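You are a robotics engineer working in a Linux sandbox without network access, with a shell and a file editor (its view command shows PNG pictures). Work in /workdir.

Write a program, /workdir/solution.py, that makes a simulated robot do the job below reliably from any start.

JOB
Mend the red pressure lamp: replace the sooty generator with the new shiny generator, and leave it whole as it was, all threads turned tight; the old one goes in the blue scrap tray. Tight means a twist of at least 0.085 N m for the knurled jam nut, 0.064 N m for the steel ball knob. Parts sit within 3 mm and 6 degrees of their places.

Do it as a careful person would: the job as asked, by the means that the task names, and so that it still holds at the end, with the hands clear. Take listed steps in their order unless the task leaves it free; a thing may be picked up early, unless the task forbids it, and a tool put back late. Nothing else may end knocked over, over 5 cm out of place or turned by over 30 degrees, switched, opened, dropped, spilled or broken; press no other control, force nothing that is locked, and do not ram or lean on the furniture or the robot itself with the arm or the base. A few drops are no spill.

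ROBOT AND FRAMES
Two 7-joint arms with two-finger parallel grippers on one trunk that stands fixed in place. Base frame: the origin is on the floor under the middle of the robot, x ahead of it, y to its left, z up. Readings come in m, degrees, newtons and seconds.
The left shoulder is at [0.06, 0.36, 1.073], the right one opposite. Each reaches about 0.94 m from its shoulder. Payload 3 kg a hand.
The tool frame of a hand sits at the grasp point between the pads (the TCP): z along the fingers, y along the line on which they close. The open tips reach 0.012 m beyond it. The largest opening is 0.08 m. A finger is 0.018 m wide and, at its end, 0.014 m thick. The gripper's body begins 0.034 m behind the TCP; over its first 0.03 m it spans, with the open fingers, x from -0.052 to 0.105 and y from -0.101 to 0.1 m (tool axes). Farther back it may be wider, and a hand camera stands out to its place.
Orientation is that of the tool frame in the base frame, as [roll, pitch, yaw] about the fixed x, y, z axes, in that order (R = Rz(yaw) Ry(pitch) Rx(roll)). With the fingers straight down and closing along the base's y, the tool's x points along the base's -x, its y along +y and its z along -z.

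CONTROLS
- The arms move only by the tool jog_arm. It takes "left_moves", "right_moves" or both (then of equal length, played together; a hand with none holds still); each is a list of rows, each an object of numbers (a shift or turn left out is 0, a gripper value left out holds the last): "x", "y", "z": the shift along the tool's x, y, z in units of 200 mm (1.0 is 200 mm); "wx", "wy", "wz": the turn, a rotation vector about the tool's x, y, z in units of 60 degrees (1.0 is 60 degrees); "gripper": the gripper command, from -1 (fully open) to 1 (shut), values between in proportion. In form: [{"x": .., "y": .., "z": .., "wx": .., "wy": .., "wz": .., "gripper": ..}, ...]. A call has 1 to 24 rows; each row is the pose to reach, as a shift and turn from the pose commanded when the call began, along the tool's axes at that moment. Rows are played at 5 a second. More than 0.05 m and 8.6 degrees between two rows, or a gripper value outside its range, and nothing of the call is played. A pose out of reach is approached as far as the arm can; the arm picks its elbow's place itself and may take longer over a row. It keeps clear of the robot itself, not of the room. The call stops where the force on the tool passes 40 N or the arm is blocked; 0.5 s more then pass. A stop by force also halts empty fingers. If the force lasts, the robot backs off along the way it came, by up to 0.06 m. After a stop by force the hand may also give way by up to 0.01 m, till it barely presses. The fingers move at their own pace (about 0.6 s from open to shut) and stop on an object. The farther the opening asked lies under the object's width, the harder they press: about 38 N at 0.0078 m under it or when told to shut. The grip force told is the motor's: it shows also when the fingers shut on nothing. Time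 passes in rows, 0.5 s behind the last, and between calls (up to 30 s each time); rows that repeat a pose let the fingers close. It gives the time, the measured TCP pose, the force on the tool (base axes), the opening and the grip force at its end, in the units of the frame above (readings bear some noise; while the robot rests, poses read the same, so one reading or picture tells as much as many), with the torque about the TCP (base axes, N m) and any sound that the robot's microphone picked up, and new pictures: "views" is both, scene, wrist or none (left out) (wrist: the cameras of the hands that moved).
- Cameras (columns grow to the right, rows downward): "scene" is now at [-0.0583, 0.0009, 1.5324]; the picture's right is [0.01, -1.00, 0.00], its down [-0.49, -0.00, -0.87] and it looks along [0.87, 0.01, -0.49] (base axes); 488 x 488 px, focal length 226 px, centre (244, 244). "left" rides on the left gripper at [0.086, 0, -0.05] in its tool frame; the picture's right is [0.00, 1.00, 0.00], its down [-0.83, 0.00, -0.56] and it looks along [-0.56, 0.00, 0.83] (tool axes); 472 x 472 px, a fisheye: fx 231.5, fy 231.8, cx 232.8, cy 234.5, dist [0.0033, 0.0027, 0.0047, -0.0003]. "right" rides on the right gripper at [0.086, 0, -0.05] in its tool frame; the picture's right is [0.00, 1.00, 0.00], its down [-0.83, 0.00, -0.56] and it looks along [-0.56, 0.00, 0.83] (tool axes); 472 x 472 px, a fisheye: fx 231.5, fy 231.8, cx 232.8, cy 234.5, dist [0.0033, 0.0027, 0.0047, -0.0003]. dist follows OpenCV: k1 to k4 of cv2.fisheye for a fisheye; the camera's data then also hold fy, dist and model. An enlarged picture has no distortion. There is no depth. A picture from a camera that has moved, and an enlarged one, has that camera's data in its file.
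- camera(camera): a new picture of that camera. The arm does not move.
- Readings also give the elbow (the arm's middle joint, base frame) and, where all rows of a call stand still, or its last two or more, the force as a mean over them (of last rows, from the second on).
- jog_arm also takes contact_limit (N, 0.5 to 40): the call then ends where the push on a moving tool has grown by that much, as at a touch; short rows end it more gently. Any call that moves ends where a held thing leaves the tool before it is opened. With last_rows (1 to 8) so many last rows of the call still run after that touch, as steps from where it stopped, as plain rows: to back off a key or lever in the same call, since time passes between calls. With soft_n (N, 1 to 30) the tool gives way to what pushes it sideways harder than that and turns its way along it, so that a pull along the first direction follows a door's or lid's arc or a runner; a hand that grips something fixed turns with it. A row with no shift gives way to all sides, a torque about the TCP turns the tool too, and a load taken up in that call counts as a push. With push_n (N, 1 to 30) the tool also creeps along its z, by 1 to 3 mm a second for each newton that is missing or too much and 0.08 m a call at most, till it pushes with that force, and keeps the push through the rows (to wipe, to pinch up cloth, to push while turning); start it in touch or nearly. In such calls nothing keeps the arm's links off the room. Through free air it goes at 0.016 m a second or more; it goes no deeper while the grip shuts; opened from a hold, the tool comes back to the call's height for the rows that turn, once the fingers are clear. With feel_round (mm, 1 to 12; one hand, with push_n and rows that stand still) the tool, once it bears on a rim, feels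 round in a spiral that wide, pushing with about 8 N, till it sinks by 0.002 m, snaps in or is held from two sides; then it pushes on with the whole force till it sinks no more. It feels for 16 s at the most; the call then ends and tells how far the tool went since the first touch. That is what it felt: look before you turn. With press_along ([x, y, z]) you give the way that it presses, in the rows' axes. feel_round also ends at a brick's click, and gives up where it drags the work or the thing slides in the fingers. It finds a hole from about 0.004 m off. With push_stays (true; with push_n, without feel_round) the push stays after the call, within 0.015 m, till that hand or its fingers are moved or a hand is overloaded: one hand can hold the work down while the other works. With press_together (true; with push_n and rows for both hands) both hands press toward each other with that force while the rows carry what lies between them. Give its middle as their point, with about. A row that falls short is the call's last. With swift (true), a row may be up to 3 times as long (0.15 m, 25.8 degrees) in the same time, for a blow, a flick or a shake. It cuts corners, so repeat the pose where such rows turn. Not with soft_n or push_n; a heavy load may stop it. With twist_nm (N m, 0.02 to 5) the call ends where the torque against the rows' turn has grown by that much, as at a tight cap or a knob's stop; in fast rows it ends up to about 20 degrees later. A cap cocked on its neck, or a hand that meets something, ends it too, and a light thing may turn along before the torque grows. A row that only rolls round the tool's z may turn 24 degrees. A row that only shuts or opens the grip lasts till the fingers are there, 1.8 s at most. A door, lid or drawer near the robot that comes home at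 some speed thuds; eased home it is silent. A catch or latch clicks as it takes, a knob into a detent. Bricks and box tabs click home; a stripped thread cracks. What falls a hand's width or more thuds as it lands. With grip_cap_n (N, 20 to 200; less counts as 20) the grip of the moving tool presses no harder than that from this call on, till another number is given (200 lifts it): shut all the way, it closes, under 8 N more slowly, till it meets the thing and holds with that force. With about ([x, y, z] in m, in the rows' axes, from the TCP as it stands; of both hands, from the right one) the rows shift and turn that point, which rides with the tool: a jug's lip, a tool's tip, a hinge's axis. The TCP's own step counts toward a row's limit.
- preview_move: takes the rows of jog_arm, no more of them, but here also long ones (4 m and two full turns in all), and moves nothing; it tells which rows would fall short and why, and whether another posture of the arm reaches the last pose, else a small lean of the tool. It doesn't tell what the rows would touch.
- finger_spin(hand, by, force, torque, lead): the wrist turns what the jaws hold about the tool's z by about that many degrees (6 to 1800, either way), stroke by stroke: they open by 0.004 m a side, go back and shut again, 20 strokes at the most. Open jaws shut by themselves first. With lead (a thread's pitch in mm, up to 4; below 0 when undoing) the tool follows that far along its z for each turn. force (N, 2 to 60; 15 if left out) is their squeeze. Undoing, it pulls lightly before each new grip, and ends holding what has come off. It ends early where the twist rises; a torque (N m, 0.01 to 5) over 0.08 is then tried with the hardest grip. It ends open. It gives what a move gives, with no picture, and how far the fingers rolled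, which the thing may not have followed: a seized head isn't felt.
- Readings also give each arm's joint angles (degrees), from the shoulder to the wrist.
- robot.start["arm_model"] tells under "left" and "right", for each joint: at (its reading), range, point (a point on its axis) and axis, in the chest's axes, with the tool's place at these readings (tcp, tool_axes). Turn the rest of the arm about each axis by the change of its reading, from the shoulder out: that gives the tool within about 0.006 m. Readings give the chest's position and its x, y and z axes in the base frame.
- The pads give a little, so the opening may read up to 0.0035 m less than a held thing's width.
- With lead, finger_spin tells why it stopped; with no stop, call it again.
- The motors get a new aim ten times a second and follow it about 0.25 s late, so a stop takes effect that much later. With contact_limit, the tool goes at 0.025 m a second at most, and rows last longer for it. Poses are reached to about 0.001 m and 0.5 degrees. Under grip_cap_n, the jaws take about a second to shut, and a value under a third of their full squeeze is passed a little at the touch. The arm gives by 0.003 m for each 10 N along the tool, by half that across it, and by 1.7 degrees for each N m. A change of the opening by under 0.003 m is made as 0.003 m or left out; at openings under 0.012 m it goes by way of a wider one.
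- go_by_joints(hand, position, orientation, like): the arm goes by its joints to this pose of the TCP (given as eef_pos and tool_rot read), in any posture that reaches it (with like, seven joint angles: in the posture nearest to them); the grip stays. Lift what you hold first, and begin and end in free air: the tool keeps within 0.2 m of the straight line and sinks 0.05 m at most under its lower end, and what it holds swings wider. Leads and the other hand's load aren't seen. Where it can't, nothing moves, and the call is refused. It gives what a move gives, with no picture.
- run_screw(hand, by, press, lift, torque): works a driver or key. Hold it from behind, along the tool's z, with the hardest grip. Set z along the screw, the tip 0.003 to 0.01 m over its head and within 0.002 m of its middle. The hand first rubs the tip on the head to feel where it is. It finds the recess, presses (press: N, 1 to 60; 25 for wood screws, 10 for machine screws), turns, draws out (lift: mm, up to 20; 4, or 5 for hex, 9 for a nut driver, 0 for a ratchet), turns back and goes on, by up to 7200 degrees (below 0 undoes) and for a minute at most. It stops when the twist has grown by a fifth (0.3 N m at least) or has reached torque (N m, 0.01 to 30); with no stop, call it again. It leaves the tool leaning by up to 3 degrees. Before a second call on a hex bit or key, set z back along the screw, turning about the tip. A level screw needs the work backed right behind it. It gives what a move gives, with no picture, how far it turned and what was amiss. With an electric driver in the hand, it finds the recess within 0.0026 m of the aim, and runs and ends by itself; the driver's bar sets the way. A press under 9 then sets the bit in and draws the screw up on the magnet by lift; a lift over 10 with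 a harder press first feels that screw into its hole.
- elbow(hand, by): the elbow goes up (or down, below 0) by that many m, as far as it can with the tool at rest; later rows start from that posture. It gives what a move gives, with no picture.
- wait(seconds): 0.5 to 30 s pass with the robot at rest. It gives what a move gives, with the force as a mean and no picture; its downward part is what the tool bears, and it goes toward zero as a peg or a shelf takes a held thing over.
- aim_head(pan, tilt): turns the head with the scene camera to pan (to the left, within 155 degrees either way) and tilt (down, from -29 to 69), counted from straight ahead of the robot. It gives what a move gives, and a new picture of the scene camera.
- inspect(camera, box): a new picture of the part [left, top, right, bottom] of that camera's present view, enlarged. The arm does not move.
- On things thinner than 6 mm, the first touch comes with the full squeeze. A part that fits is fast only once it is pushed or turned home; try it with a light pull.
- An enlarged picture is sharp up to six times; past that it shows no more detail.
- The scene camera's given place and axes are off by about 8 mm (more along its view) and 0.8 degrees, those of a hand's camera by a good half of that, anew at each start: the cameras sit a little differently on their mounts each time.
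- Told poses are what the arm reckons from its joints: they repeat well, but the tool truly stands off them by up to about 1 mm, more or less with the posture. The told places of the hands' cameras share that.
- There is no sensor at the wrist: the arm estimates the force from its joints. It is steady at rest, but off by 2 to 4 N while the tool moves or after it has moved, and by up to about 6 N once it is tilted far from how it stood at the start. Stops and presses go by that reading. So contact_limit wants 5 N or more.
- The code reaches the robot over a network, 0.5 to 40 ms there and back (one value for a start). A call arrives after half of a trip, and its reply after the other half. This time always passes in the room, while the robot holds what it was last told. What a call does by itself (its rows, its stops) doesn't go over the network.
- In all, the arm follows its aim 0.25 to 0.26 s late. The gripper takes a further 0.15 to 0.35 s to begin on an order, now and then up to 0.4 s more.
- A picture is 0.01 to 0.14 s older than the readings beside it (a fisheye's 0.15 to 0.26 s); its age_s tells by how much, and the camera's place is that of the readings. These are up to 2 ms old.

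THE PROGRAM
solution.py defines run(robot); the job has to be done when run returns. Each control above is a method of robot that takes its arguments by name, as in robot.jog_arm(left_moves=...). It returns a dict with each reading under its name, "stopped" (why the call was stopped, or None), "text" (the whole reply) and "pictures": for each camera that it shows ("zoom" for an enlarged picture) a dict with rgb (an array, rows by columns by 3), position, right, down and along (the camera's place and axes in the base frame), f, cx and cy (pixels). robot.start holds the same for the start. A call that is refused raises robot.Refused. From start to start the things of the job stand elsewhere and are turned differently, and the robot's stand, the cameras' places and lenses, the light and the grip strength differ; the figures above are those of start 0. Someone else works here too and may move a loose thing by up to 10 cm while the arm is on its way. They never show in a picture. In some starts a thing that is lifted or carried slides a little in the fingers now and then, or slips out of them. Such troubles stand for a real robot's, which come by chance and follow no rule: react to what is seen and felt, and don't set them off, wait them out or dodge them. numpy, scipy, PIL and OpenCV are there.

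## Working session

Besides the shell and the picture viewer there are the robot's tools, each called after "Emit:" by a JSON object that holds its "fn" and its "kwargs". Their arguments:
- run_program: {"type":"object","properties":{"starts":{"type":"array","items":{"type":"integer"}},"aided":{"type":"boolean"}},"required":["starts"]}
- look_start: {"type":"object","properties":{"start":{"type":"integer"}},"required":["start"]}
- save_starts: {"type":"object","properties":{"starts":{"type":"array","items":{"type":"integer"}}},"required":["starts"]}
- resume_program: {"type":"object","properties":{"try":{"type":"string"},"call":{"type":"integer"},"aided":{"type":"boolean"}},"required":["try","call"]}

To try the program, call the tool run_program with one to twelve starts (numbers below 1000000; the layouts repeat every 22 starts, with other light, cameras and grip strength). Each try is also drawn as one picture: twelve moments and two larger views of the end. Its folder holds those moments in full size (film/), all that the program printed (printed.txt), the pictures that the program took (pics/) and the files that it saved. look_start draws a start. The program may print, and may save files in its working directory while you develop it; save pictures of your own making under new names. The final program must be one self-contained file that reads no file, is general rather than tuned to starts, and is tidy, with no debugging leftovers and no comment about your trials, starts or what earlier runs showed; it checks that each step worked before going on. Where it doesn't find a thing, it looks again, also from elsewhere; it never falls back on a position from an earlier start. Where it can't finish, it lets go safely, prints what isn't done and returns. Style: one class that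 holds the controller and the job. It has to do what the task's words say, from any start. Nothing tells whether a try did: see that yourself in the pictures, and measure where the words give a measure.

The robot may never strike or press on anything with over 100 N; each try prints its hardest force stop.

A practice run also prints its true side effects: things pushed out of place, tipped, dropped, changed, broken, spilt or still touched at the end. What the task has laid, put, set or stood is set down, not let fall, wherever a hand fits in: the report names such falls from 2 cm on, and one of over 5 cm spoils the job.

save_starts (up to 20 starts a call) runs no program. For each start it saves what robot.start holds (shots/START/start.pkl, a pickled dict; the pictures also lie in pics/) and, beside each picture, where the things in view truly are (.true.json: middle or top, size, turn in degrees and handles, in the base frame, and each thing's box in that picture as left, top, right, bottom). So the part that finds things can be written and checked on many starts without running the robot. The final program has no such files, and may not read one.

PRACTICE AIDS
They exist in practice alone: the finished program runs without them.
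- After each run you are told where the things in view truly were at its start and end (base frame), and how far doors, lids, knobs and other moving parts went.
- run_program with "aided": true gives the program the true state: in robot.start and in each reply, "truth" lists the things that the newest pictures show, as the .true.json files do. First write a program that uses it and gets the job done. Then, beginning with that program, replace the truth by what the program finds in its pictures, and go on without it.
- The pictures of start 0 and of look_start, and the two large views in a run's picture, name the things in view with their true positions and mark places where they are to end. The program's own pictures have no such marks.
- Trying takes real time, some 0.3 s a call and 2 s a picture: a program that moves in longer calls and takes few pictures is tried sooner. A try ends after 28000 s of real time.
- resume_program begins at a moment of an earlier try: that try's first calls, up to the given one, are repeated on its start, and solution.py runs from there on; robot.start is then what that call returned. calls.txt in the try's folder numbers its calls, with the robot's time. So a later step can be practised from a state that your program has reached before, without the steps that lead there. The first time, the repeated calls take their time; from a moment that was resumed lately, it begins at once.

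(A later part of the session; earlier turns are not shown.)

```bash
cd /workdir; ls runs/039_start0 runs/039_start0/film; ls runs/039_start0/pics | wc -l; cat runs/039_start0/printed.txt | cut -c1-220 | head -200
```

```text
runs/039_start0:
calls.txt
film
film.png
log.pkl
pics
printed.txt
solution.py

runs/039_start0/film:
00_0s.png
01_25s.png
02_43s.png
03_241s.png
04_302s.png
05_355s.png
06_439s.png
07_516s.png
08_637s.png
09_788s.png
10_922s.png
11_1172s.png
180
1 home t 1.9 [0.5002, -0.2998, 1.1504] F [0.4, 1.5, 0.3] op 0.0801 0.0 q [24, -35, -19, 148, 8, 41, -39]
       steel ball knob [0.755, 0.16, 1.103] -90.0 0 [1.092, 1.115] foot-tcp [  0.1  -0.3 -45.6]
48 spin -800.0 t 106.7 [0.7547, 0.16, 1.1087] F [-1.5, 3.2, -0.1] op 0.0385 0.0 q [19, 33, -5, 65, 2, 81, 95]
49 spin -730.0 t 168.8 [0.7548, 0.1602, 1.1106] F [-0.5, 0.7, -1.0] op 0.0385 0.1 q [22, 34, -9, 64, 5, 82, 104]
      !! stopped 50 it has come off its thread and is still held
50 spin -720.0 t 228.1 [0.7546, 0.1596, 1.1171] F [-1.5, 1.8, -1.8] op 0.0244 18.2 q [22, 34, -10, 63, 5, 83, 104]
       steel ball knob [0.74, 0.29, 1.139] -179.0 1 [1.128, 1.151] foot-tcp [  0.3  -0.5 -14.2]
54 held t 235.8 [0.7397, 0.2905, 1.1422] F [1.7, -0.9, 0.2] op 0.0242 36.6 q [-3, 24, 12, 76, -4, 81, -81]
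       steel ball knob [0.74, 0.292, 0.863] -180.0 0 [0.851, 0.875] foot-tcp [  0.3  -0.2 -14.7]
58 held t 240.8 [0.7397, 0.2922, 0.8657] F [-1.3, 2.3, -0.1] op 0.0242 36.7 q [-3, 38, 10, 95, -8, 47, -79]
NO CONTACT
60 set steel ball knob dz -0.6 t 243.7 [0.7396, 0.2899, 0.8461] F [-2.7, 1.7, 4.9] op 0.0242 36.4 q [-3, 40, 10, 95, -8, 46, -79]
       red enamel hood [0.755, 0.16, 1.064] -90.0 0 [1.038, 1.091] foot-tcp [  0.3   0.6 -89.2]
70 grip red enamel hood t 255.6 [0.7552, 0.16, 1.0819] F [-1.5, 2.7, 0.7] op 0.0574 22.2 q [10, 34, 9, 69, -5, 78, -26]
       red enamel hood [0.708, 0.381, 1.142] -115.0 0 [1.115, 1.169] foot-tcp [ -0.5   0.1 -44.4]
75 held t 261.3 [0.7085, 0.3809, 1.1594] F [-0.2, 0.9, -2.4] op 0.0574 21.9 q [-8, 16, 7, 84, -2, 80, -70]
       red enamel hood [0.709, 0.379, 0.879] -115.0 0 [0.852, 0.906] foot-tcp [ -0.1  -0.4 -44.4]
79 held t 266.4 [0.7091, 0.3794, 0.8964] F [-0.1, 2.2, -1.0] op 0.0574 22.2 q [-7, 29, 6, 105, -4, 46, -69]
81 set red enamel hood dz -0.6 t 269.8 [0.708, 0.3803, 0.8758] F [-3.5, 2.9, 1.3] op 0.0574 22.0 q [-8, 31, 6, 105, -4, 44, -69]
       lamp [0.754 0.16  0.832] 0.0 0
       dusty glass globe [0.755, 0.16, 0.995] -90.0 0 [0.945, 1.045] foot-tcp [  31.4  -35.8 -158.2]
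94 grip dusty glass globe t 285.8 [0.7242, 0.1962, 1.0432] F [-3.5, 1.6, 0.1] op 0.004 37.0 q [12, 18, 10, 107, -61, 49, -80]
       dusty glass globe [0.811, 0.321, 1.169] -97.0 1 [1.118, 1.22] foot-tcp [ 25.3 -40.3 -98.9]
98 held t 291.3 [0.7857, 0.3613, 1.2169] F [-2.1, -0.2, -4.3] op 0.004 37.4 q [-3, 11, 6, 97, -40, 39, -123]
       dusty glass globe [0.81, 0.32, 0.923] -97.0 1 [0.872, 0.974] foot-tcp [ 25.6 -39.9 -98.3]
102 held t 303.5 [0.7844, 0.3599, 0.9703] F [-3.1, 2.6, -0.6] op 0.004 36.9 q [3, 27, -4, 106, -70, 20, -88]
104 set dusty glass globe dz 0.0 t 307.7 [0.7843, 0.3603, 0.9303] F [-1.7, 1.6, -0.1] op 0.004 37.0 q [5, 31, -7, 104, -76, 18, -80]
       lamp [0.754 0.16  0.832] 0.0 0
       tarnished burner [0.742, 0.16, 1.024] -90.0 0 [0.945, 1.103] foot-tcp [  -0.2    0.3 -180.9]
121 grip tarnished burner t 326.6 [0.7549, 0.16, 1.0758] F [-1.1, 4.9, 0.6] op 0.0055 38.1 q [16, 33, 0, 70, 0, 77, 16]
122  t 329.5 [0.6783, 0.0715, 0.9863] F [2.1, 0.1, 0.7] op 0.0 26.1 q [68, 37, -34, 96, 132, 14, -115]
124 touch t 335.6 [0.7407, 0.1235, 0.9615] F [2.0, 1.4, 1.1] op 0.0 26.1 q [60, 53, -29, 74, 118, 11, -98]
125 press t 336.3 [0.7409, 0.1235, 0.9616] F [2.0, 0.8, 5.9] op 0.0 26.2 q [60, 53, -29, 74, 116, 11, -96]
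      !! 126 heard: pop
126 popped t 338.2 [0.7547, 0.1598, 1.088] F [-1.8, 1.3, -3.4] op 0.0055 38.2 q [16, 33, 0, 68, 0, 78, 16]
       tarnished burner [0.742, 0.16, 1.052] -89.0 0 [0.973, 1.131] foot-tcp [-3.000e-01  1.000e-01 -1.307e+02]
132 held t 345.9 [0.755, 0.1601, 1.1037] F [-0.9, 2.0, -0.7] op 0.0055 37.9 q [16, 33, 0, 66, 0, 81, 16]
       tarnished burner [0.798, 0.32, 1.053] -90.0 0 [0.973, 1.132] foot-tcp [-2.000e-01 -1.000e-01 -1.308e+02]
136 held t 350.0 [0.8109, 0.3201, 1.1038] F [-0.1, 2.9, 1.7] op 0.0055 37.9 q [4, 43, -2, 49, 2, 88, 2]
       tarnished burner [0.798, 0.32, 0.964] -89.0 0 [0.884, 1.043] foot-tcp [   0.4   -0.2 -131.3]
140 held t 355.8 [0.8103, 0.3204, 1.0153] F [-1.6, 2.3, -1.9] op 0.0055 38.0 q [4, 41, -2, 66, 1, 73, 2]
NO CONTACT
142 set tarnished burner dz -0.8 t 360.3 [0.8094, 0.3201, 0.9655] F [-2.6, 3.9, 4.1] op 0.0055 37.5 q [4, 43, -2, 70, 2, 67, 2]
       lamp [0.754 0.16  0.832] 0.0 0
       preheater cup [0.728, 0.16, 0.984] -90.0 0 [0.978, 0.991] foot-tcp [ -0.3   1.2 -80.4]
155 grip preheater cup t 372.1 [0.7284, 0.1597, 0.9985] F [-0.4, 1.9, -1.0] op 0.0255 18.7 q [16, 30, 1, 87, 0, 63, 17]
       preheater cup [0.783, 0.159, 1.053] -90.0 0 [1.047, 1.06] foot-tcp [  0.6  -0.3 -20.1]
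159 held t 376.0 [0.7824, 0.1593, 1.0671] F [0.1, 3.3, -1.6] op 0.0255 18.4 q [15, 41, 1, 60, -1, 80, 16]
       preheater cup [0.782, 0.16, 0.973] -90.0 0 [0.967, 0.98] foot-tcp [  0.5  -0.4 -20.2]
163 held t 379.1 [0.7815, 0.1604, 0.9872] F [-1.9, 2.9, -1.3] op 0.0255 18.6 q [15, 42, 1, 69, -1, 69, 16]
165 set preheater cup dz 0.6 t 382.4 [0.7816, 0.1607, 0.9678] F [-1.4, 0.6, 2.5] op 0.0255 18.4 q [15, 43, 1, 70, 0, 67, 16]
       lamp [0.754 0.16  0.832] 0.0 0
       knurled jam nut [0.728, 0.16, 0.963] -90.0 0 [0.948, 0.978] foot-tcp [  0.1  -0.1 -92.2]
180 stroke 0 t 402.1 [0.727, 0.1605, 0.9699] F [-4.6, 3.8, -0.1] op 0.0205 18.9 q [28, 33, -2, 92, -50, 65, -65]
208 stroke 7 t 456.4 [0.727, 0.1608, 0.9716] F [-3.8, 2.2, -0.2] op 0.0198 18.0 q [29, 33, -3, 92, -49, 64, -66]
236 stroke 14 t 511.9 [0.7269, 0.1601, 0.9727] F [-3.9, 1.4, -3.5] op 0.0205 18.6 q [27, 33, -1, 92, -51, 66, -65]
264 stroke 21 t 567.0 [0.7268, 0.1597, 0.976] F [-1.9, 2.9, 1.3] op 0.0207 17.6 q [26, 33, 1, 91, -51, 66, -65]
       lamp [0.754 0.161 0.832] 3.0 0
       knurled jam nut [0.727, 0.16, 0.968] 61.0 0 [0.953, 0.983] foot-tcp [ -0.7  -0.7 -22.3]
       knurled jam nut [0.665, 0.27, 1.056] 41.0 0 [1.041, 1.071] foot-tcp [  0.1   0.3 -24.6]
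276 held t 581.2 [0.6649, 0.2697, 1.0656] F [0.0, 2.4, -1.8] op 0.0202 30.2 q [4, 2, -2, 132, -58, 2, -120]
       knurled jam nut [0.665, 0.269, 0.876] 41.0 0 [0.861, 0.892] foot-tcp [ -0.1  -0.1 -25.1]
280 held t 590.6 [0.6651, 0.2691, 0.8861] F [2.8, 2.6, -1.3] op 0.0202 30.6 q [-4, 24, 8, 117, -140, 8, -39]
282 set knurled jam nut dz -0.2 t 594.3 [0.6653, 0.2704, 0.8569] F [0.1, 1.6, -2.0] op 0.0202 30.7 q [-6, 28, 11, 116, -145, 11, -36]
       lamp [0.754 0.161 0.832] 3.0 0
291  t 606.1 [0.7078, 0.1365, 1.0073] F [1.7, 0.2, 1.8] op 0.0299 0.0 q [59, 42, -26, 85, 135, 23, -125]
295 grip old t 609.4 [0.7274, 0.1597, 1.0035] F [2.1, 1.7, 1.6] op 0.0048 38.1 q [58, 48, -25, 75, 132, 20, -119]
       sooty generator [0.727, 0.16, 1.018] -86.0 0 [0.977, 1.059] foot-tcp [ -0.9   0.5 -55.2]
298 held t 612.1 [0.7279, 0.1595, 1.0322] F [1.9, 1.3, 1.4] op 0.0048 38.0 q [58, 46, -25, 76, 126, 19, -114]
300 over t 616.0 [0.6752, -0.0305, 1.0712] F [0.1, -0.2, 0.0] op 0.0048 37.9 q [63, 36, -48, 79, 27, 76, -26]
tray {'name': 'scrap', 'top': [0.81, -0.045, 0.836], 'size': [0.119, 0.084], 'yaw': -90.0}
302 lay t 617.9 [0.8095, -0.0447, 0.9868] F [0.1, -0.1, 0.0] op 0.0048 37.7 q [39, 63, -36, 40, 21, 76, -70]
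tray {'name': 'scrap', 'top': [0.81, -0.045, 0.836], 'size': [0.119, 0.084], 'yaw': -90.0}
       sooty generator [0.81, -0.057, 0.983] -16.0 78 [0.967, 0.998] foot-tcp [  0.7 -12.5 -19.3]
305 held t 618.9 [0.8093, -0.0445, 0.9863] F [0.5, -0.3, 0.2] op 0.0048 37.3 q [39, 63, -36, 40, 21, 76, -70]
307 laid t 628.1 [0.8101, -0.0314, 0.8523] F [1.2, 0.4, -0.3] op 0.0048 37.6 q [40, 74, -36, 40, 25, 67, -68]
       sooty generator [0.81, -0.045, 0.849] -15.0 78 [0.833, 0.864] foot-tcp [  0.2 -13.3 -19.3]
309 held t 629.1 [0.8098, -0.0317, 0.8523] F [0.6, 0.1, -0.8] op 0.0048 38.2 q [40, 74, -36, 42, 25, 66, -69]
   CHANGED 312 scrap [0.81, -0.046, 0.836] -> [0.802, -0.046, 0.836] -90.0 -90.0 None
   CHANGED 312 blue scrap tray [0.81, -0.046, 0.843] -> [0.802, -0.046, 0.843] -90.0 -90.0 0
       sooty generator [0.805, -0.043, 0.84] 1.0 92 [0.832, 0.849] foot-tcp [  -5.2  -11.1 -198. ]
       shiny generator [0.695, 0.025, 0.877] -90.0 0 [0.836, 0.918] foot-tcp [   0.8    0.4 -101.5]
324 grip shiny generator t 649.2 [0.6954, 0.0252, 0.8968] F [-2.1, 3.1, -0.8] op 0.0053 38.1 q [37, 42, -12, 84, 10, 55, 82]
       lamp [0.754 0.161 0.832] 3.0 0
       shiny generator [0.727, 0.159, 1.023] -90.0 0 [0.982, 1.064] foot-tcp [  0.3  -0.1 -60.2]
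331 held t 655.5 [0.7267, 0.1591, 1.0422] F [-1.3, 2.4, -1.5] op 0.0053 37.8 q [29, 29, -16, 84, 8, 69, 72]
       shiny generator [0.727, 0.16, 1.009] -90.0 0 [0.968, 1.049] foot-tcp [  0.5  -0.4 -60.1]
335 held t 657.9 [0.7265, 0.1604, 1.0281] F [-2.4, 1.8, -1.7] op 0.0053 38.0 q [29, 29, -16, 85, 8, 66, 72]
337 set shiny generator dz 0.6 t 661.2 [0.7269, 0.1599, 1.0087] F [-1.1, 1.9, -1.7] op 0.0053 37.5 q [29, 30, -15, 86, 8, 64, 72]
       knurled jam nut [0.666, 0.27, 0.847] 41.0 0 [0.832, 0.862] foot-tcp [  0.6  -0.4 -74.3]
350 grip knurled jam nut t 679.5 [0.6659, 0.2702, 0.8558] F [0.9, 2.1, -1.0] op 0.0205 29.8 q [-5, 28, 11, 117, -146, 12, -35]
       lamp [0.754 0.161 0.832] 3.0 0
       knurled jam nut [0.727, 0.159, 1.063] 102.0 1 [1.048, 1.078] foot-tcp [ -0.2  -0.5 -23.5]
356 held t 686.5 [0.7272, 0.1595, 1.0715] F [-3.4, 2.2, -1.1] op 0.0202 29.8 q [26, 27, 1, 87, -48, 73, -73]
       knurled jam nut [0.728, 0.16, 1.029] 103.0 1 [1.013, 1.044] foot-tcp [  0.3   0.1 -24.2]
360 held t 690.1 [0.7277, 0.1599, 1.0372] F [-5.4, 2.1, 0.0] op 0.0202 29.8 q [26, 28, 1, 89, -49, 70, -70]
362 set knurled jam nut dz -1.2 t 695.0 [0.7268, 0.1602, 0.9765] F [-3.6, 1.6, 1.4] op 0.0202 29.6 q [26, 32, 0, 92, -51, 66, -65]
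363 stroke 0 t 697.6 [0.726, 0.1589, 0.9761] F [0.6, 3.2, -4.3] op 0.0202 29.9 q [10, 24, -1, 110, -82, -1, -98]
387 stroke 6 t 742.0 [0.7272, 0.1587, 0.9737] F [1.2, 2.4, -1.9] op 0.0202 18.2 q [10, 25, 0, 110, -84, -1, -97]
411 stroke 12 t 787.9 [0.7261, 0.1597, 0.9725] F [1.1, 2.4, 0.5] op 0.0198 19.5 q [11, 25, -2, 110, -84, -2, -96]
      !! stopped 435 stopped in row 18 (left hand): the torque grew by the amount asked; the commanded pose is now the measured one
435 turned -44.2 t 836.9 [0.7279, 0.1589, 0.9708] F [1.4, 1.1, -3.1] op 0.0202 37.9 q [18, 23, 0, 110, -74, 26, -81]
436 turned -12.0 t 840.0 [0.728, 0.1587, 0.9707] F [1.8, 2.2, -2.6] op 0.0202 38.0 q [15, 23, -1, 111, -81, 14, -85]
436 stroke 18 t 840.0 [0.728, 0.1587, 0.9707] F [1.8, 2.2, -2.6] op 0.0202 38.0 q [15, 23, -1, 111, -81, 14, -85]
      !! stopped 440 stopped in row 18 (left hand): the torque grew by the amount asked; the commanded pose is now the measured one
440 turned -43.3 t 848.2 [0.7277, 0.1589, 0.9707] F [0.0, 1.2, -1.0] op 0.0198 38.0 q [18, 23, 0, 110, -74, 26, -80]
441 turned -12.2 t 851.7 [0.7278, 0.1586, 0.9707] F [0.7, 1.8, -2.7] op 0.0198 38.4 q [15, 23, -1, 111, -81, 15, -84]
441 stroke 19 t 851.7 [0.7278, 0.1586, 0.9707] F [0.7, 1.8, -2.7] op 0.0198 38.4 q [15, 23, -1, 111, -81, 15, -84]
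      !! stopped 445 stopped in row 17 (left hand): the torque grew by the amount asked; the commanded pose is now the measured one
445 turned -37.5 t 859.7 [0.7275, 0.1592, 0.9703] F [-1.0, 0.3, -0.3] op 0.0196 38.0 q [19, 24, 0, 109, -71, 32, -78]
      !! stopped 446 stopped in row 6 (left hand): the torque grew by the amount asked; the commanded pose is now the measured one
446 turned -2.0 t 861.4 [0.7276, 0.1592, 0.9703] F [0.2, 0.8, 0.0] op 0.0198 38.5 q [18, 24, 0, 110, -72, 30, -78]
446 stroke 20 t 861.4 [0.7276, 0.1592, 0.9703] F [0.2, 0.8, 0.0] op 0.0198 38.5 q [18, 24, 0, 110, -72, 30, -78]
   CHANGED 451 preheater cup [0.781, 0.163, 0.954] -> [0.777, 0.157, 0.954] -87.0 -93.0 0
       lamp [0.753 0.157 0.832] -3.0 0
       knurled jam nut [0.726, 0.159, 0.963] 96.0 0 [0.948, 0.978] foot-tcp [  -1.4   -0.9 -124.1]
       lamp [0.753 0.157 0.832] -3.0 0
       preheater cup [0.777, 0.157, 0.954] -93.0 0 [0.947, 0.96] foot-tcp [ -0.3   0.3 -70.1]
463 grip preheater cup t 879.2 [0.7766, 0.1569, 0.9664] F [0.5, 1.5, -0.5] op 0.0257 18.0 q [18, 42, -3, 72, 2, 66, 12]
       preheater cup [0.727, 0.158, 1.055] -93.0 0 [1.048, 1.062] foot-tcp [  0.7  -0.3 -19.6]
467 held t 883.9 [0.7263, 0.1583, 1.0676] F [-0.3, 2.4, 0.2] op 0.0255 17.2 q [19, 27, -2, 81, 1, 72, 13]
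       preheater cup [0.726, 0.159, 1.03] -93.0 1 [1.024, 1.037] foot-tcp [  0.7  -0.2 -18.9]
471 held t 887.2 [0.7253, 0.1592, 1.0429] F [-2.5, 0.2, 1.3] op 0.0255 17.0 q [18, 28, -2, 84, 2, 68, 13]
473 set preheater cup dz 0.1 t 891.6 [0.7252, 0.1578, 0.997] F [0.5, 0.8, 1.8] op 0.0255 17.1 q [19, 30, -2, 88, 1, 63, 13]
       tarnished burner [0.796, 0.32, 0.914] -89.0 0 [0.835, 0.993] foot-tcp [-5.000e-01 -1.000e-01 -1.759e+02]
485 grip tarnished burner t 902.8 [0.8088, 0.3197, 0.9666] F [-1.6, 1.6, -1.9] op 0.0055 38.4 q [6, 43, -5, 69, 4, 68, 2]
       lamp [0.753 0.157 0.832] -3.0 0
       tarnished burner [0.741, 0.158, 1.053] -93.0 0 [0.973, 1.132] foot-tcp [   0.6    0.2 -132. ]
492 held t 910.6 [0.7531, 0.1571, 1.105] F [-0.4, 1.1, -2.4] op 0.0055 37.7 q [18, 33, -2, 66, 1, 81, 13]
       tarnished burner [0.739, 0.157, 1.046] -93.0 0 [0.967, 1.125] foot-tcp [ 1.000e-01  1.000e-01 -1.315e+02]
496 held t 913.0 [0.7516, 0.1562, 1.0985] F [-1.3, 2.1, -1.6] op 0.0055 38.4 q [18, 33, -2, 68, 1, 79, 13]
498 set tarnished burner dz 0.0 t 916.2 [0.7531, 0.1569, 1.0778] F [-0.2, 2.4, 0.4] op 0.0055 37.8 q [17, 33, -2, 70, 1, 77, 13]
      !! 499 heard: snap
499 push t 919.5 [0.7531, 0.1572, 1.0764] F [-5.0, 3.6, 25.5] op 0.0055 38.0 q [17, 33, -2, 71, 1, 75, 13]
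       lamp [0.753 0.157 0.832] -3.0 0
       tarnished burner [0.74, 0.158, 1.024] -94.0 0 [0.945, 1.103] foot-tcp [  -0.6    0.  -206.7]
       dusty glass globe [0.809, 0.32, 0.882] -97.0 0 [0.832, 0.932] foot-tcp [  23.1  -41.8 -157.9]
515 grip dusty glass globe t 937.4 [0.7862, 0.3613, 0.9301] F [-3.9, 2.4, -0.8] op 0.0042 31.7 q [5, 32, -7, 104, -75, 18, -81]
       lamp [0.753 0.157 0.832] -3.0 0
       dusty glass globe [0.752, 0.159, 1.169] -88.0 0 [1.119, 1.22] foot-tcp [ 28.9 -36.6 -98.4]
521 held t 946.3 [0.7231, 0.1956, 1.2174] F [-3.0, 0.8, -5.0] op 0.0042 31.7 q [10, 9, 12, 97, -48, 58, -101]
       dusty glass globe [0.753, 0.156, 1.045] -88.0 0 [0.995, 1.095] foot-tcp [ 29.3 -37.3 -98.3]
525 held t 953.5 [0.7237, 0.1933, 1.0933] F [-1.2, 0.2, -2.3] op 0.0042 32.1 q [11, 14, 10, 106, -57, 48, -87]
527 set dusty glass globe dz -0.1 t 958.2 [0.7234, 0.1942, 1.0432] F [-2.9, 2.6, -1.8] op 0.0042 31.9 q [11, 17, 9, 108, -62, 45, -82]
       red enamel hood [0.708, 0.38, 0.858] -115.0 0 [0.832, 0.885] foot-tcp [ -0.2  -1.3 -89.1]
540 grip red enamel hood t 973.8 [0.708, 0.3804, 0.8756] F [-1.6, 1.2, 2.0] op 0.0574 22.3 q [-5, 31, 4, 105, -3, 44, -70]
       lamp [0.753 0.157 0.832] -3.0 0
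       red enamel hood [0.752, 0.157, 1.143] -93.0 0 [1.117, 1.17] foot-tcp [ -0.5   0.  -43.4]
547 held t 982.0 [0.7525, 0.157, 1.1604] F [-2.2, 3.1, -2.4] op 0.0574 21.7 q [12, 36, 8, 54, -5, 90, -30]
       red enamel hood [0.754, 0.157, 1.094] -94.0 0 [1.068, 1.121] foot-tcp [  0.3   0.7 -43.5]
551 held t 986.2 [0.7537, 0.1563, 1.1115] F [-1.2, 3.0, 0.3] op 0.0574 22.4 q [11, 34, 8, 65, -4, 82, -30]
553 set red enamel hood dz -0.1 t 989.9 [0.7526, 0.1567, 1.0814] F [-2.5, 1.6, 0.1] op 0.0574 22.1 q [11, 33, 8, 70, -4, 77, -29]
       steel ball knob [0.74, 0.29, 0.843] 180.0 0 [0.832, 0.855] foot-tcp [ -0.1   1.4 -54.9]
565 grip steel ball knob t 1002.1 [0.7403, 0.29, 0.847] F [-0.8, 2.1, -3.2] op 0.0244 22.8 q [-2, 40, 10, 95, -9, 46, -79]
       lamp [0.753 0.157 0.832] -3.0 0
       steel ball knob [0.754, 0.157, 1.134] -90.0 0 [1.122, 1.145] foot-tcp [  0.4  -0.3 -15.4]
571 held t 1010.7 [0.7536, 0.1573, 1.1374] F [-1.7, 1.4, -3.0] op 0.0244 22.6 q [15, 34, 3, 60, -2, 86, 17]
       steel ball knob [0.753, 0.158, 1.122] -90.0 0 [1.11, 1.133] foot-tcp [  0.4   0.5 -15.2]
575 held t 1013.1 [0.7526, 0.1575, 1.1252] F [-0.3, 0.8, 0.4] op 0.0244 22.7 q [14, 33, 3, 63, -1, 84, 17]
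577 set steel ball knob dz -0.2 t 1015.9 [0.753, 0.1571, 1.113] F [2.5, 3.3, -0.6] op 0.0244 23.2 q [15, 33, 3, 64, -2, 82, 17]
578 spin 1080.0 t 1080.3 [0.753, 0.1574, 1.1104] F [-0.9, 2.0, -0.5] op 0.0385 0.0 q [-1, 36, 27, 64, -16, 83, -157]
579 spin 940.0 t 1142.8 [0.7536, 0.1571, 1.1085] F [1.3, 4.1, -0.4] op 0.0385 0.0 q [-4, 37, 32, 65, -20, 83, -196]
      !! stopped 580 the twist at the wrist rose to the torque asked for
580 spin 129.0 t 1168.2 [0.7536, 0.1576, 1.1085] F [0.5, 2.9, -1.4] op 0.0385 0.0 q [4, 34, 18, 66, -11, 81, -103]
   CHANGED 582 steel ball knob [np.float64(0.7534), np.float64(0.1576), np.float64(1.1098000000000003)] -> [0.753, 0.157, 1.103] -90.0 -83.0 0
       steel ball knob [0.753, 0.157, 1.103] -83.0 0 [1.092, 1.115] foot-tcp [ -0.6  -0.6 -16.6]
```

```bash
cd /workdir; for d in runs/039_*; do echo == $d; grep -E "CHANGED|MOVED|TROUBLE|stopped|SHORT|EARLY|NO CONTACT|left the" $d/printed.txt | cut -c1-170 | grep -v "come off" | head -14; done
```

```text
== runs/039_start0
NO CONTACT
NO CONTACT
   CHANGED 312 scrap [0.81, -0.046, 0.836] -> [0.802, -0.046, 0.836] -90.0 -90.0 None
   CHANGED 312 blue scrap tray [0.81, -0.046, 0.843] -> [0.802, -0.046, 0.843] -90.0 -90.0 0
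      !! stopped 435 stopped in row 18 (left hand): the torque grew by the amount asked; the commanded pose is now the measured one
      !! stopped 440 stopped in row 18 (left hand): the torque grew by the amount asked; the commanded pose is now the measured one
      !! stopped 445 stopped in row 17 (left hand): the torque grew by the amount asked; the commanded pose is now the measured one
      !! stopped 446 stopped in row 6 (left hand): the torque grew by the amount asked; the commanded pose is now the measured one
   CHANGED 451 preheater cup [0.781, 0.163, 0.954] -> [0.777, 0.157, 0.954] -87.0 -93.0 0
      !! stopped 580 the twist at the wrist rose to the torque asked for
   CHANGED 582 steel ball knob [np.float64(0.7534), np.float64(0.1576), np.float64(1.1098000000000003)] -> [0.753, 0.157, 1.103] -90.0 -83.0 0
== runs/039_start1
   CHANGED 346 knurled jam nut [0.665, 0.319, 0.847] -> [0.725, 0.307, 0.847] 41.0 41.0 0
MOVED knurled jam nut [ 0.06  -0.012  0.   ]
348 EARLY CONTACT t 678.0 [0.7251, 0.3073, 0.879] F [-1.2, 0.9, -0.5] op 0.0344 0.1 q [20, 35, -17, 125, -9, -24, -161]
349 SHORT 0.0155 t 678.8 [0.7231, 0.3048, 0.8712] F [-9.1, 5.1, 20.7] op 0.0344 0.0 q [15, 36, -13, 125, -13, -26, -158]
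351 SHORT 0.0183 t 682.8 [0.7274, 0.2948, 1.0572] F [-0.7, 1.0, -1.1] op 0.0202 27.1 q [46, 14, -42, 126, -6, 0, -165]
   CHANGED 354 shiny generator [0.726, 0.21, 0.989] -> [0.732, 0.199, 0.989] -90.0 -86.0 0
   CHANGED 354 preheater cup [0.781, 0.215, 0.954] -> [0.784, 0.209, 0.954] -84.0 -98.0 0
   CHANGED 354 red lamp fount [0.753, 0.213, 0.896] -> [0.757, 0.205, 0.896] -84.0 -78.0 0
NO CONTACT
      !! stopped 435 stopped in row 16 (left hand): the torque grew by the amount asked; the commanded pose is now the measured one
      !! stopped 444 stopped in row 14 (left hand): the torque grew by the amount asked; the commanded pose is now the measured one
      !! stopped 445 stopped in row 5 (left hand): the torque grew by the amount asked; the commanded pose is now the measured one
      !! stopped 558 stopped in row 7 (left hand): the arm was blocked; the commanded pose is now the measured one
stopped in row 7 (left hand): the arm was blocked; the commanded pose is now the measured one
== runs/039_start10
128 SHORT 0.0041 t 340.9 [0.6888, 0.1232, 0.9731] F [2.3, -1.8, -1.3] op 0.0 25.8 q [61, 44, -24, 83, 130, 7, -114]
      !! stopped 435 stopped in row 19 (left hand): the torque grew by the amount asked; the commanded pose is now the measured one
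      !! stopped 440 stopped in row 7 (left hand): the torque grew by the amount asked; the commanded pose is now the measured one
      !! stopped 449 stopped in row 8 (left hand): the torque grew by the amount asked; the commanded pose is now the measured one
      !! stopped 450 stopped in row 6 (left hand): the torque grew by the amount asked; the commanded pose is now the measured one
NO CONTACT
      !! stopped 567 stopped in row 1 (left hand): the arm was blocked (forearm on something outside); the commanded pose is now the measured one
stopped in row 1 (left hand): the arm was blocked (forearm on something outside); the commanded pose is now the measured one
TROUBLE stopped: stopped in row 1 (left hand): the arm was blocked (forearm on something outside); the commanded pose is now the measured one
   CHANGED 568 shiny generator [0.677, 0.163, 0.989] -> [0.682, 0.159, 0.989] -99.0 -98.0 0
   CHANGED 568 preheater cup [0.677, 0.163, 0.984] -> [0.682, 0.159, 0.984] -100.0 -99.0 0
   CHANGED 568 dusty glass globe [0.704, 0.159, 0.995] -> [0.709, 0.155, 0.995] -91.0 -91.0 0
   CHANGED 568 red enamel hood [0.703, 0.158, 1.064] -> [0.709, 0.155, 1.064] -98.0 -94.0 0
   CHANGED 568 tarnished burner [0.69, 0.161, 1.024] -> [0.695, 0.157, 1.024] -98.0 -98.0 0
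== runs/039_start11
NO CONTACT
NO CONTACT
128 SHORT 0.0040 t 337.9 [0.739, 0.1226, 0.9731] F [2.4, 0.2, -1.8] op 0.0 32.1 q [54, 50, -20, 74, 113, 7, -99]
NO CONTACT
      !! stopped 443 stopped in row 12 (left hand): the torque grew by the amount asked; the commanded pose is now the measured one
      !! stopped 444 stopped in row 11 (left hand): the torque grew by the amount asked; the commanded pose is now the measured one
NO CONTACT
NO CONTACT
      !! stopped 578 the twist at the wrist rose to the torque asked for
   CHANGED 580 steel ball knob [np.float64(0.7538000000000001), np.float64(0.1575), np.float64(1.11)] -> [0.753, 0.157, 1.103] -91.0 -83.0 0
== runs/039_start12
NO CONTACT
NO CONTACT
NO CONTACT
167 SHORT 0.0044 t 382.1 [0.7812, 0.1587, 1.0728] F [-1.1, 0.1, -1.1] op 0.0356 0.1 q [15, 41, 1, 58, -1, 82, 16]
NO CONTACT
      !! stopped 443 stopped in row 16 (left hand): the torque grew by the amount asked; the commanded pose is now the measured one
      !! stopped 444 stopped in row 5 (left hand): the torque grew by the amount asked; the commanded pose is now the measured one
   CHANGED 449 preheater cup [0.78, 0.163, 0.954] -> [0.778, 0.157, 0.954] -87.0 -93.0 0
NO CONTACT
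NO CONTACT
      !! stopped 578 the twist at the wrist rose to the torque asked for
   CHANGED 580 steel ball knob [np.float64(0.7517), np.float64(0.15860000000000002), np.float64(1.1098)] -> [0.752, 0.158, 1.103] -92.0 -89.0 0
== runs/039_start14
NO CONTACT
      !! stopped 443 stopped in row 11 (left hand): the torque grew by the amount asked; the commanded pose is now the measured one
      !! stopped 444 stopped in row 11 (left hand): the torque grew by the amount asked; the commanded pose is now the measured one
      !! stopped 578 the twist at the wrist rose to the torque asked for
   CHANGED 580 steel ball knob [np.float64(0.7027), np.float64(0.0593), np.float64(1.1089999999999998)] -> [0.703, 0.058, 1.103] -92.0 -92.0 0
== runs/039_start3
NO CONTACT
NO CONTACT
NO CONTACT
NO CONTACT
      !! stopped 443 stopped in row 14 (left hand): the torque grew by the amount asked; the commanded pose is now the measured one
      !! stopped 444 stopped in row 6 (left hand): the torque grew by the amount asked; the commanded pose is now the measured one
   CHANGED 449 preheater cup [0.732, 0.013, 0.954] -> [0.729, 0.005, 0.954] -86.0 -93.0 0
      !! stopped 578 the twist at the wrist rose to the torque asked for
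   CHANGED 580 steel ball knob [np.float64(0.7027999999999999), np.float64(0.007499999999999998), np.float64(1.1093)] -> [0.702, 0.008, 1.103] -104.0 -102.0 0
== runs/039_start4
      !! stopped 443 stopped in row 11 (left hand): the torque grew by the amount asked; the commanded pose is now the measured one
      !! stopped 444 stopped in row 11 (left hand): the torque grew by the amount asked; the commanded pose is now the measured one
NO CONTACT
NO CONTACT
527 SHORT 0.0043 t 943.0 [0.6222, 0.143, 1.0778] F [0.2, -0.5, -2.7] op 0.0121 0.0 q [13, 4, 17, 120, -58, 53, -77]
      !! stopped 578 the twist at the wrist rose to the torque asked for
== runs/039_start5
NO CONTACT
      !! stopped 443 stopped in row 15 (left hand): the torque grew by the amount asked; the commanded pose is now the measured one
      !! stopped 444 stopped in row 6 (left hand): the torque grew by the amount asked; the commanded pose is now the measured one
   CHANGED 449 preheater cup [0.78, 0.162, 0.954] -> [0.776, 0.155, 0.954] -87.0 -97.0 0
      !! stopped 578 the twist at the wrist rose to the torque asked for
   CHANGED 580 steel ball knob [np.float64(0.7528), np.float64(0.15720000000000003), np.float64(1.1095000000000004)] -> [0.752, 0.158, 1.103] -90.0 -87.0 0
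== runs/039_start6
128 SHORT 0.0043 t 332.9 [0.6387, 0.0238, 0.973] F [-0.3, -1.7, 1.5] op 0.0 24.5 q [-82, -50, 111, 114, 138, 34, -102]
   CHANGED 346 knurled jam nut [0.565, 0.171, 0.847] -> [0.629, 0.157, 0.847] 40.0 38.0 0
MOVED knurled jam nut [ 0.064 -0.014  0.   ]
      !! stopped 347 stopped in row 2 (left hand): the force on the tool passed its limit at 40 N (the readings are from after the stop); the commanded pose is now the me
stopped in row 2 (left hand): the force on the tool passed its limit at 40 N (the readings are from after the stop); the commanded pose is now the measured one
TROUBLE stopped: stopped in row 2 (left hand): the force on the tool passed its limit at 40 N (the readings are from after the stop); the commanded pose is now the measur
   CHANGED 348 shiny generator [0.626, 0.06, 0.989] -> [0.631, 0.053, 0.989] -90.0 -86.0 2
   CHANGED 348 red lamp fount [0.653, 0.063, 0.896] -> [0.657, 0.058, 0.896] -84.0 -79.0 0
== runs/039_start8
NO CONTACT
NO CONTACT
      !! stopped 435 stopped in row 15 (left hand): the torque grew by the amount asked; the commanded pose is now the measured one
      !! stopped 444 stopped in row 20 (left hand): the torque grew by the amount asked; the commanded pose is now the measured one
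      !! stopped 445 stopped in row 5 (left hand): the torque grew by the amount asked; the commanded pose is now the measured one
   CHANGED 450 preheater cup [0.682, 0.016, 0.954] -> [0.677, 0.006, 0.954] -88.0 -102.0 0
   CHANGED 450 red lamp fount [0.655, 0.014, 0.896] -> [0.654, 0.007, 0.896] -87.0 -103.0 0
NO CONTACT
NO CONTACT
NO CONTACT
NO CONTACT
      !! stopped 579 the twist at the wrist rose to the torque asked for
   CHANGED 581 steel ball knob [np.float64(0.6542), np.float64(0.006600000000000001), np.float64(1.1098000000000001)] -> [0.655, 0.007, 1.103] 76.0 76.0 0
== runs/039_start9
NO CONTACT
   CHANGED 312 scrap [0.81, -0.045, 0.836] -> [0.801, -0.045, 0.836] -90.0 -90.0 None
   CHANGED 312 blue scrap tray [0.81, -0.045, 0.843] -> [0.801, -0.045, 0.843] -90.0 -90.0 0
      !! stopped 443 stopped in row 13 (left hand): the torque grew by the amount asked; the commanded pose is now the measured one
      !! stopped 444 stopped in row 6 (left hand): the torque grew by the amount asked; the commanded pose is now the measured one
NO CONTACT
NO CONTACT
NO CONTACT
NO CONTACT
      !! stopped 578 the twist at the wrist rose to the torque asked for
   CHANGED 580 steel ball knob [np.float64(0.7493), np.float64(0.15900000000000003), np.float64(1.1127)] -> [0.75, 0.159, 1.103] -104.0 37.0 0
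```

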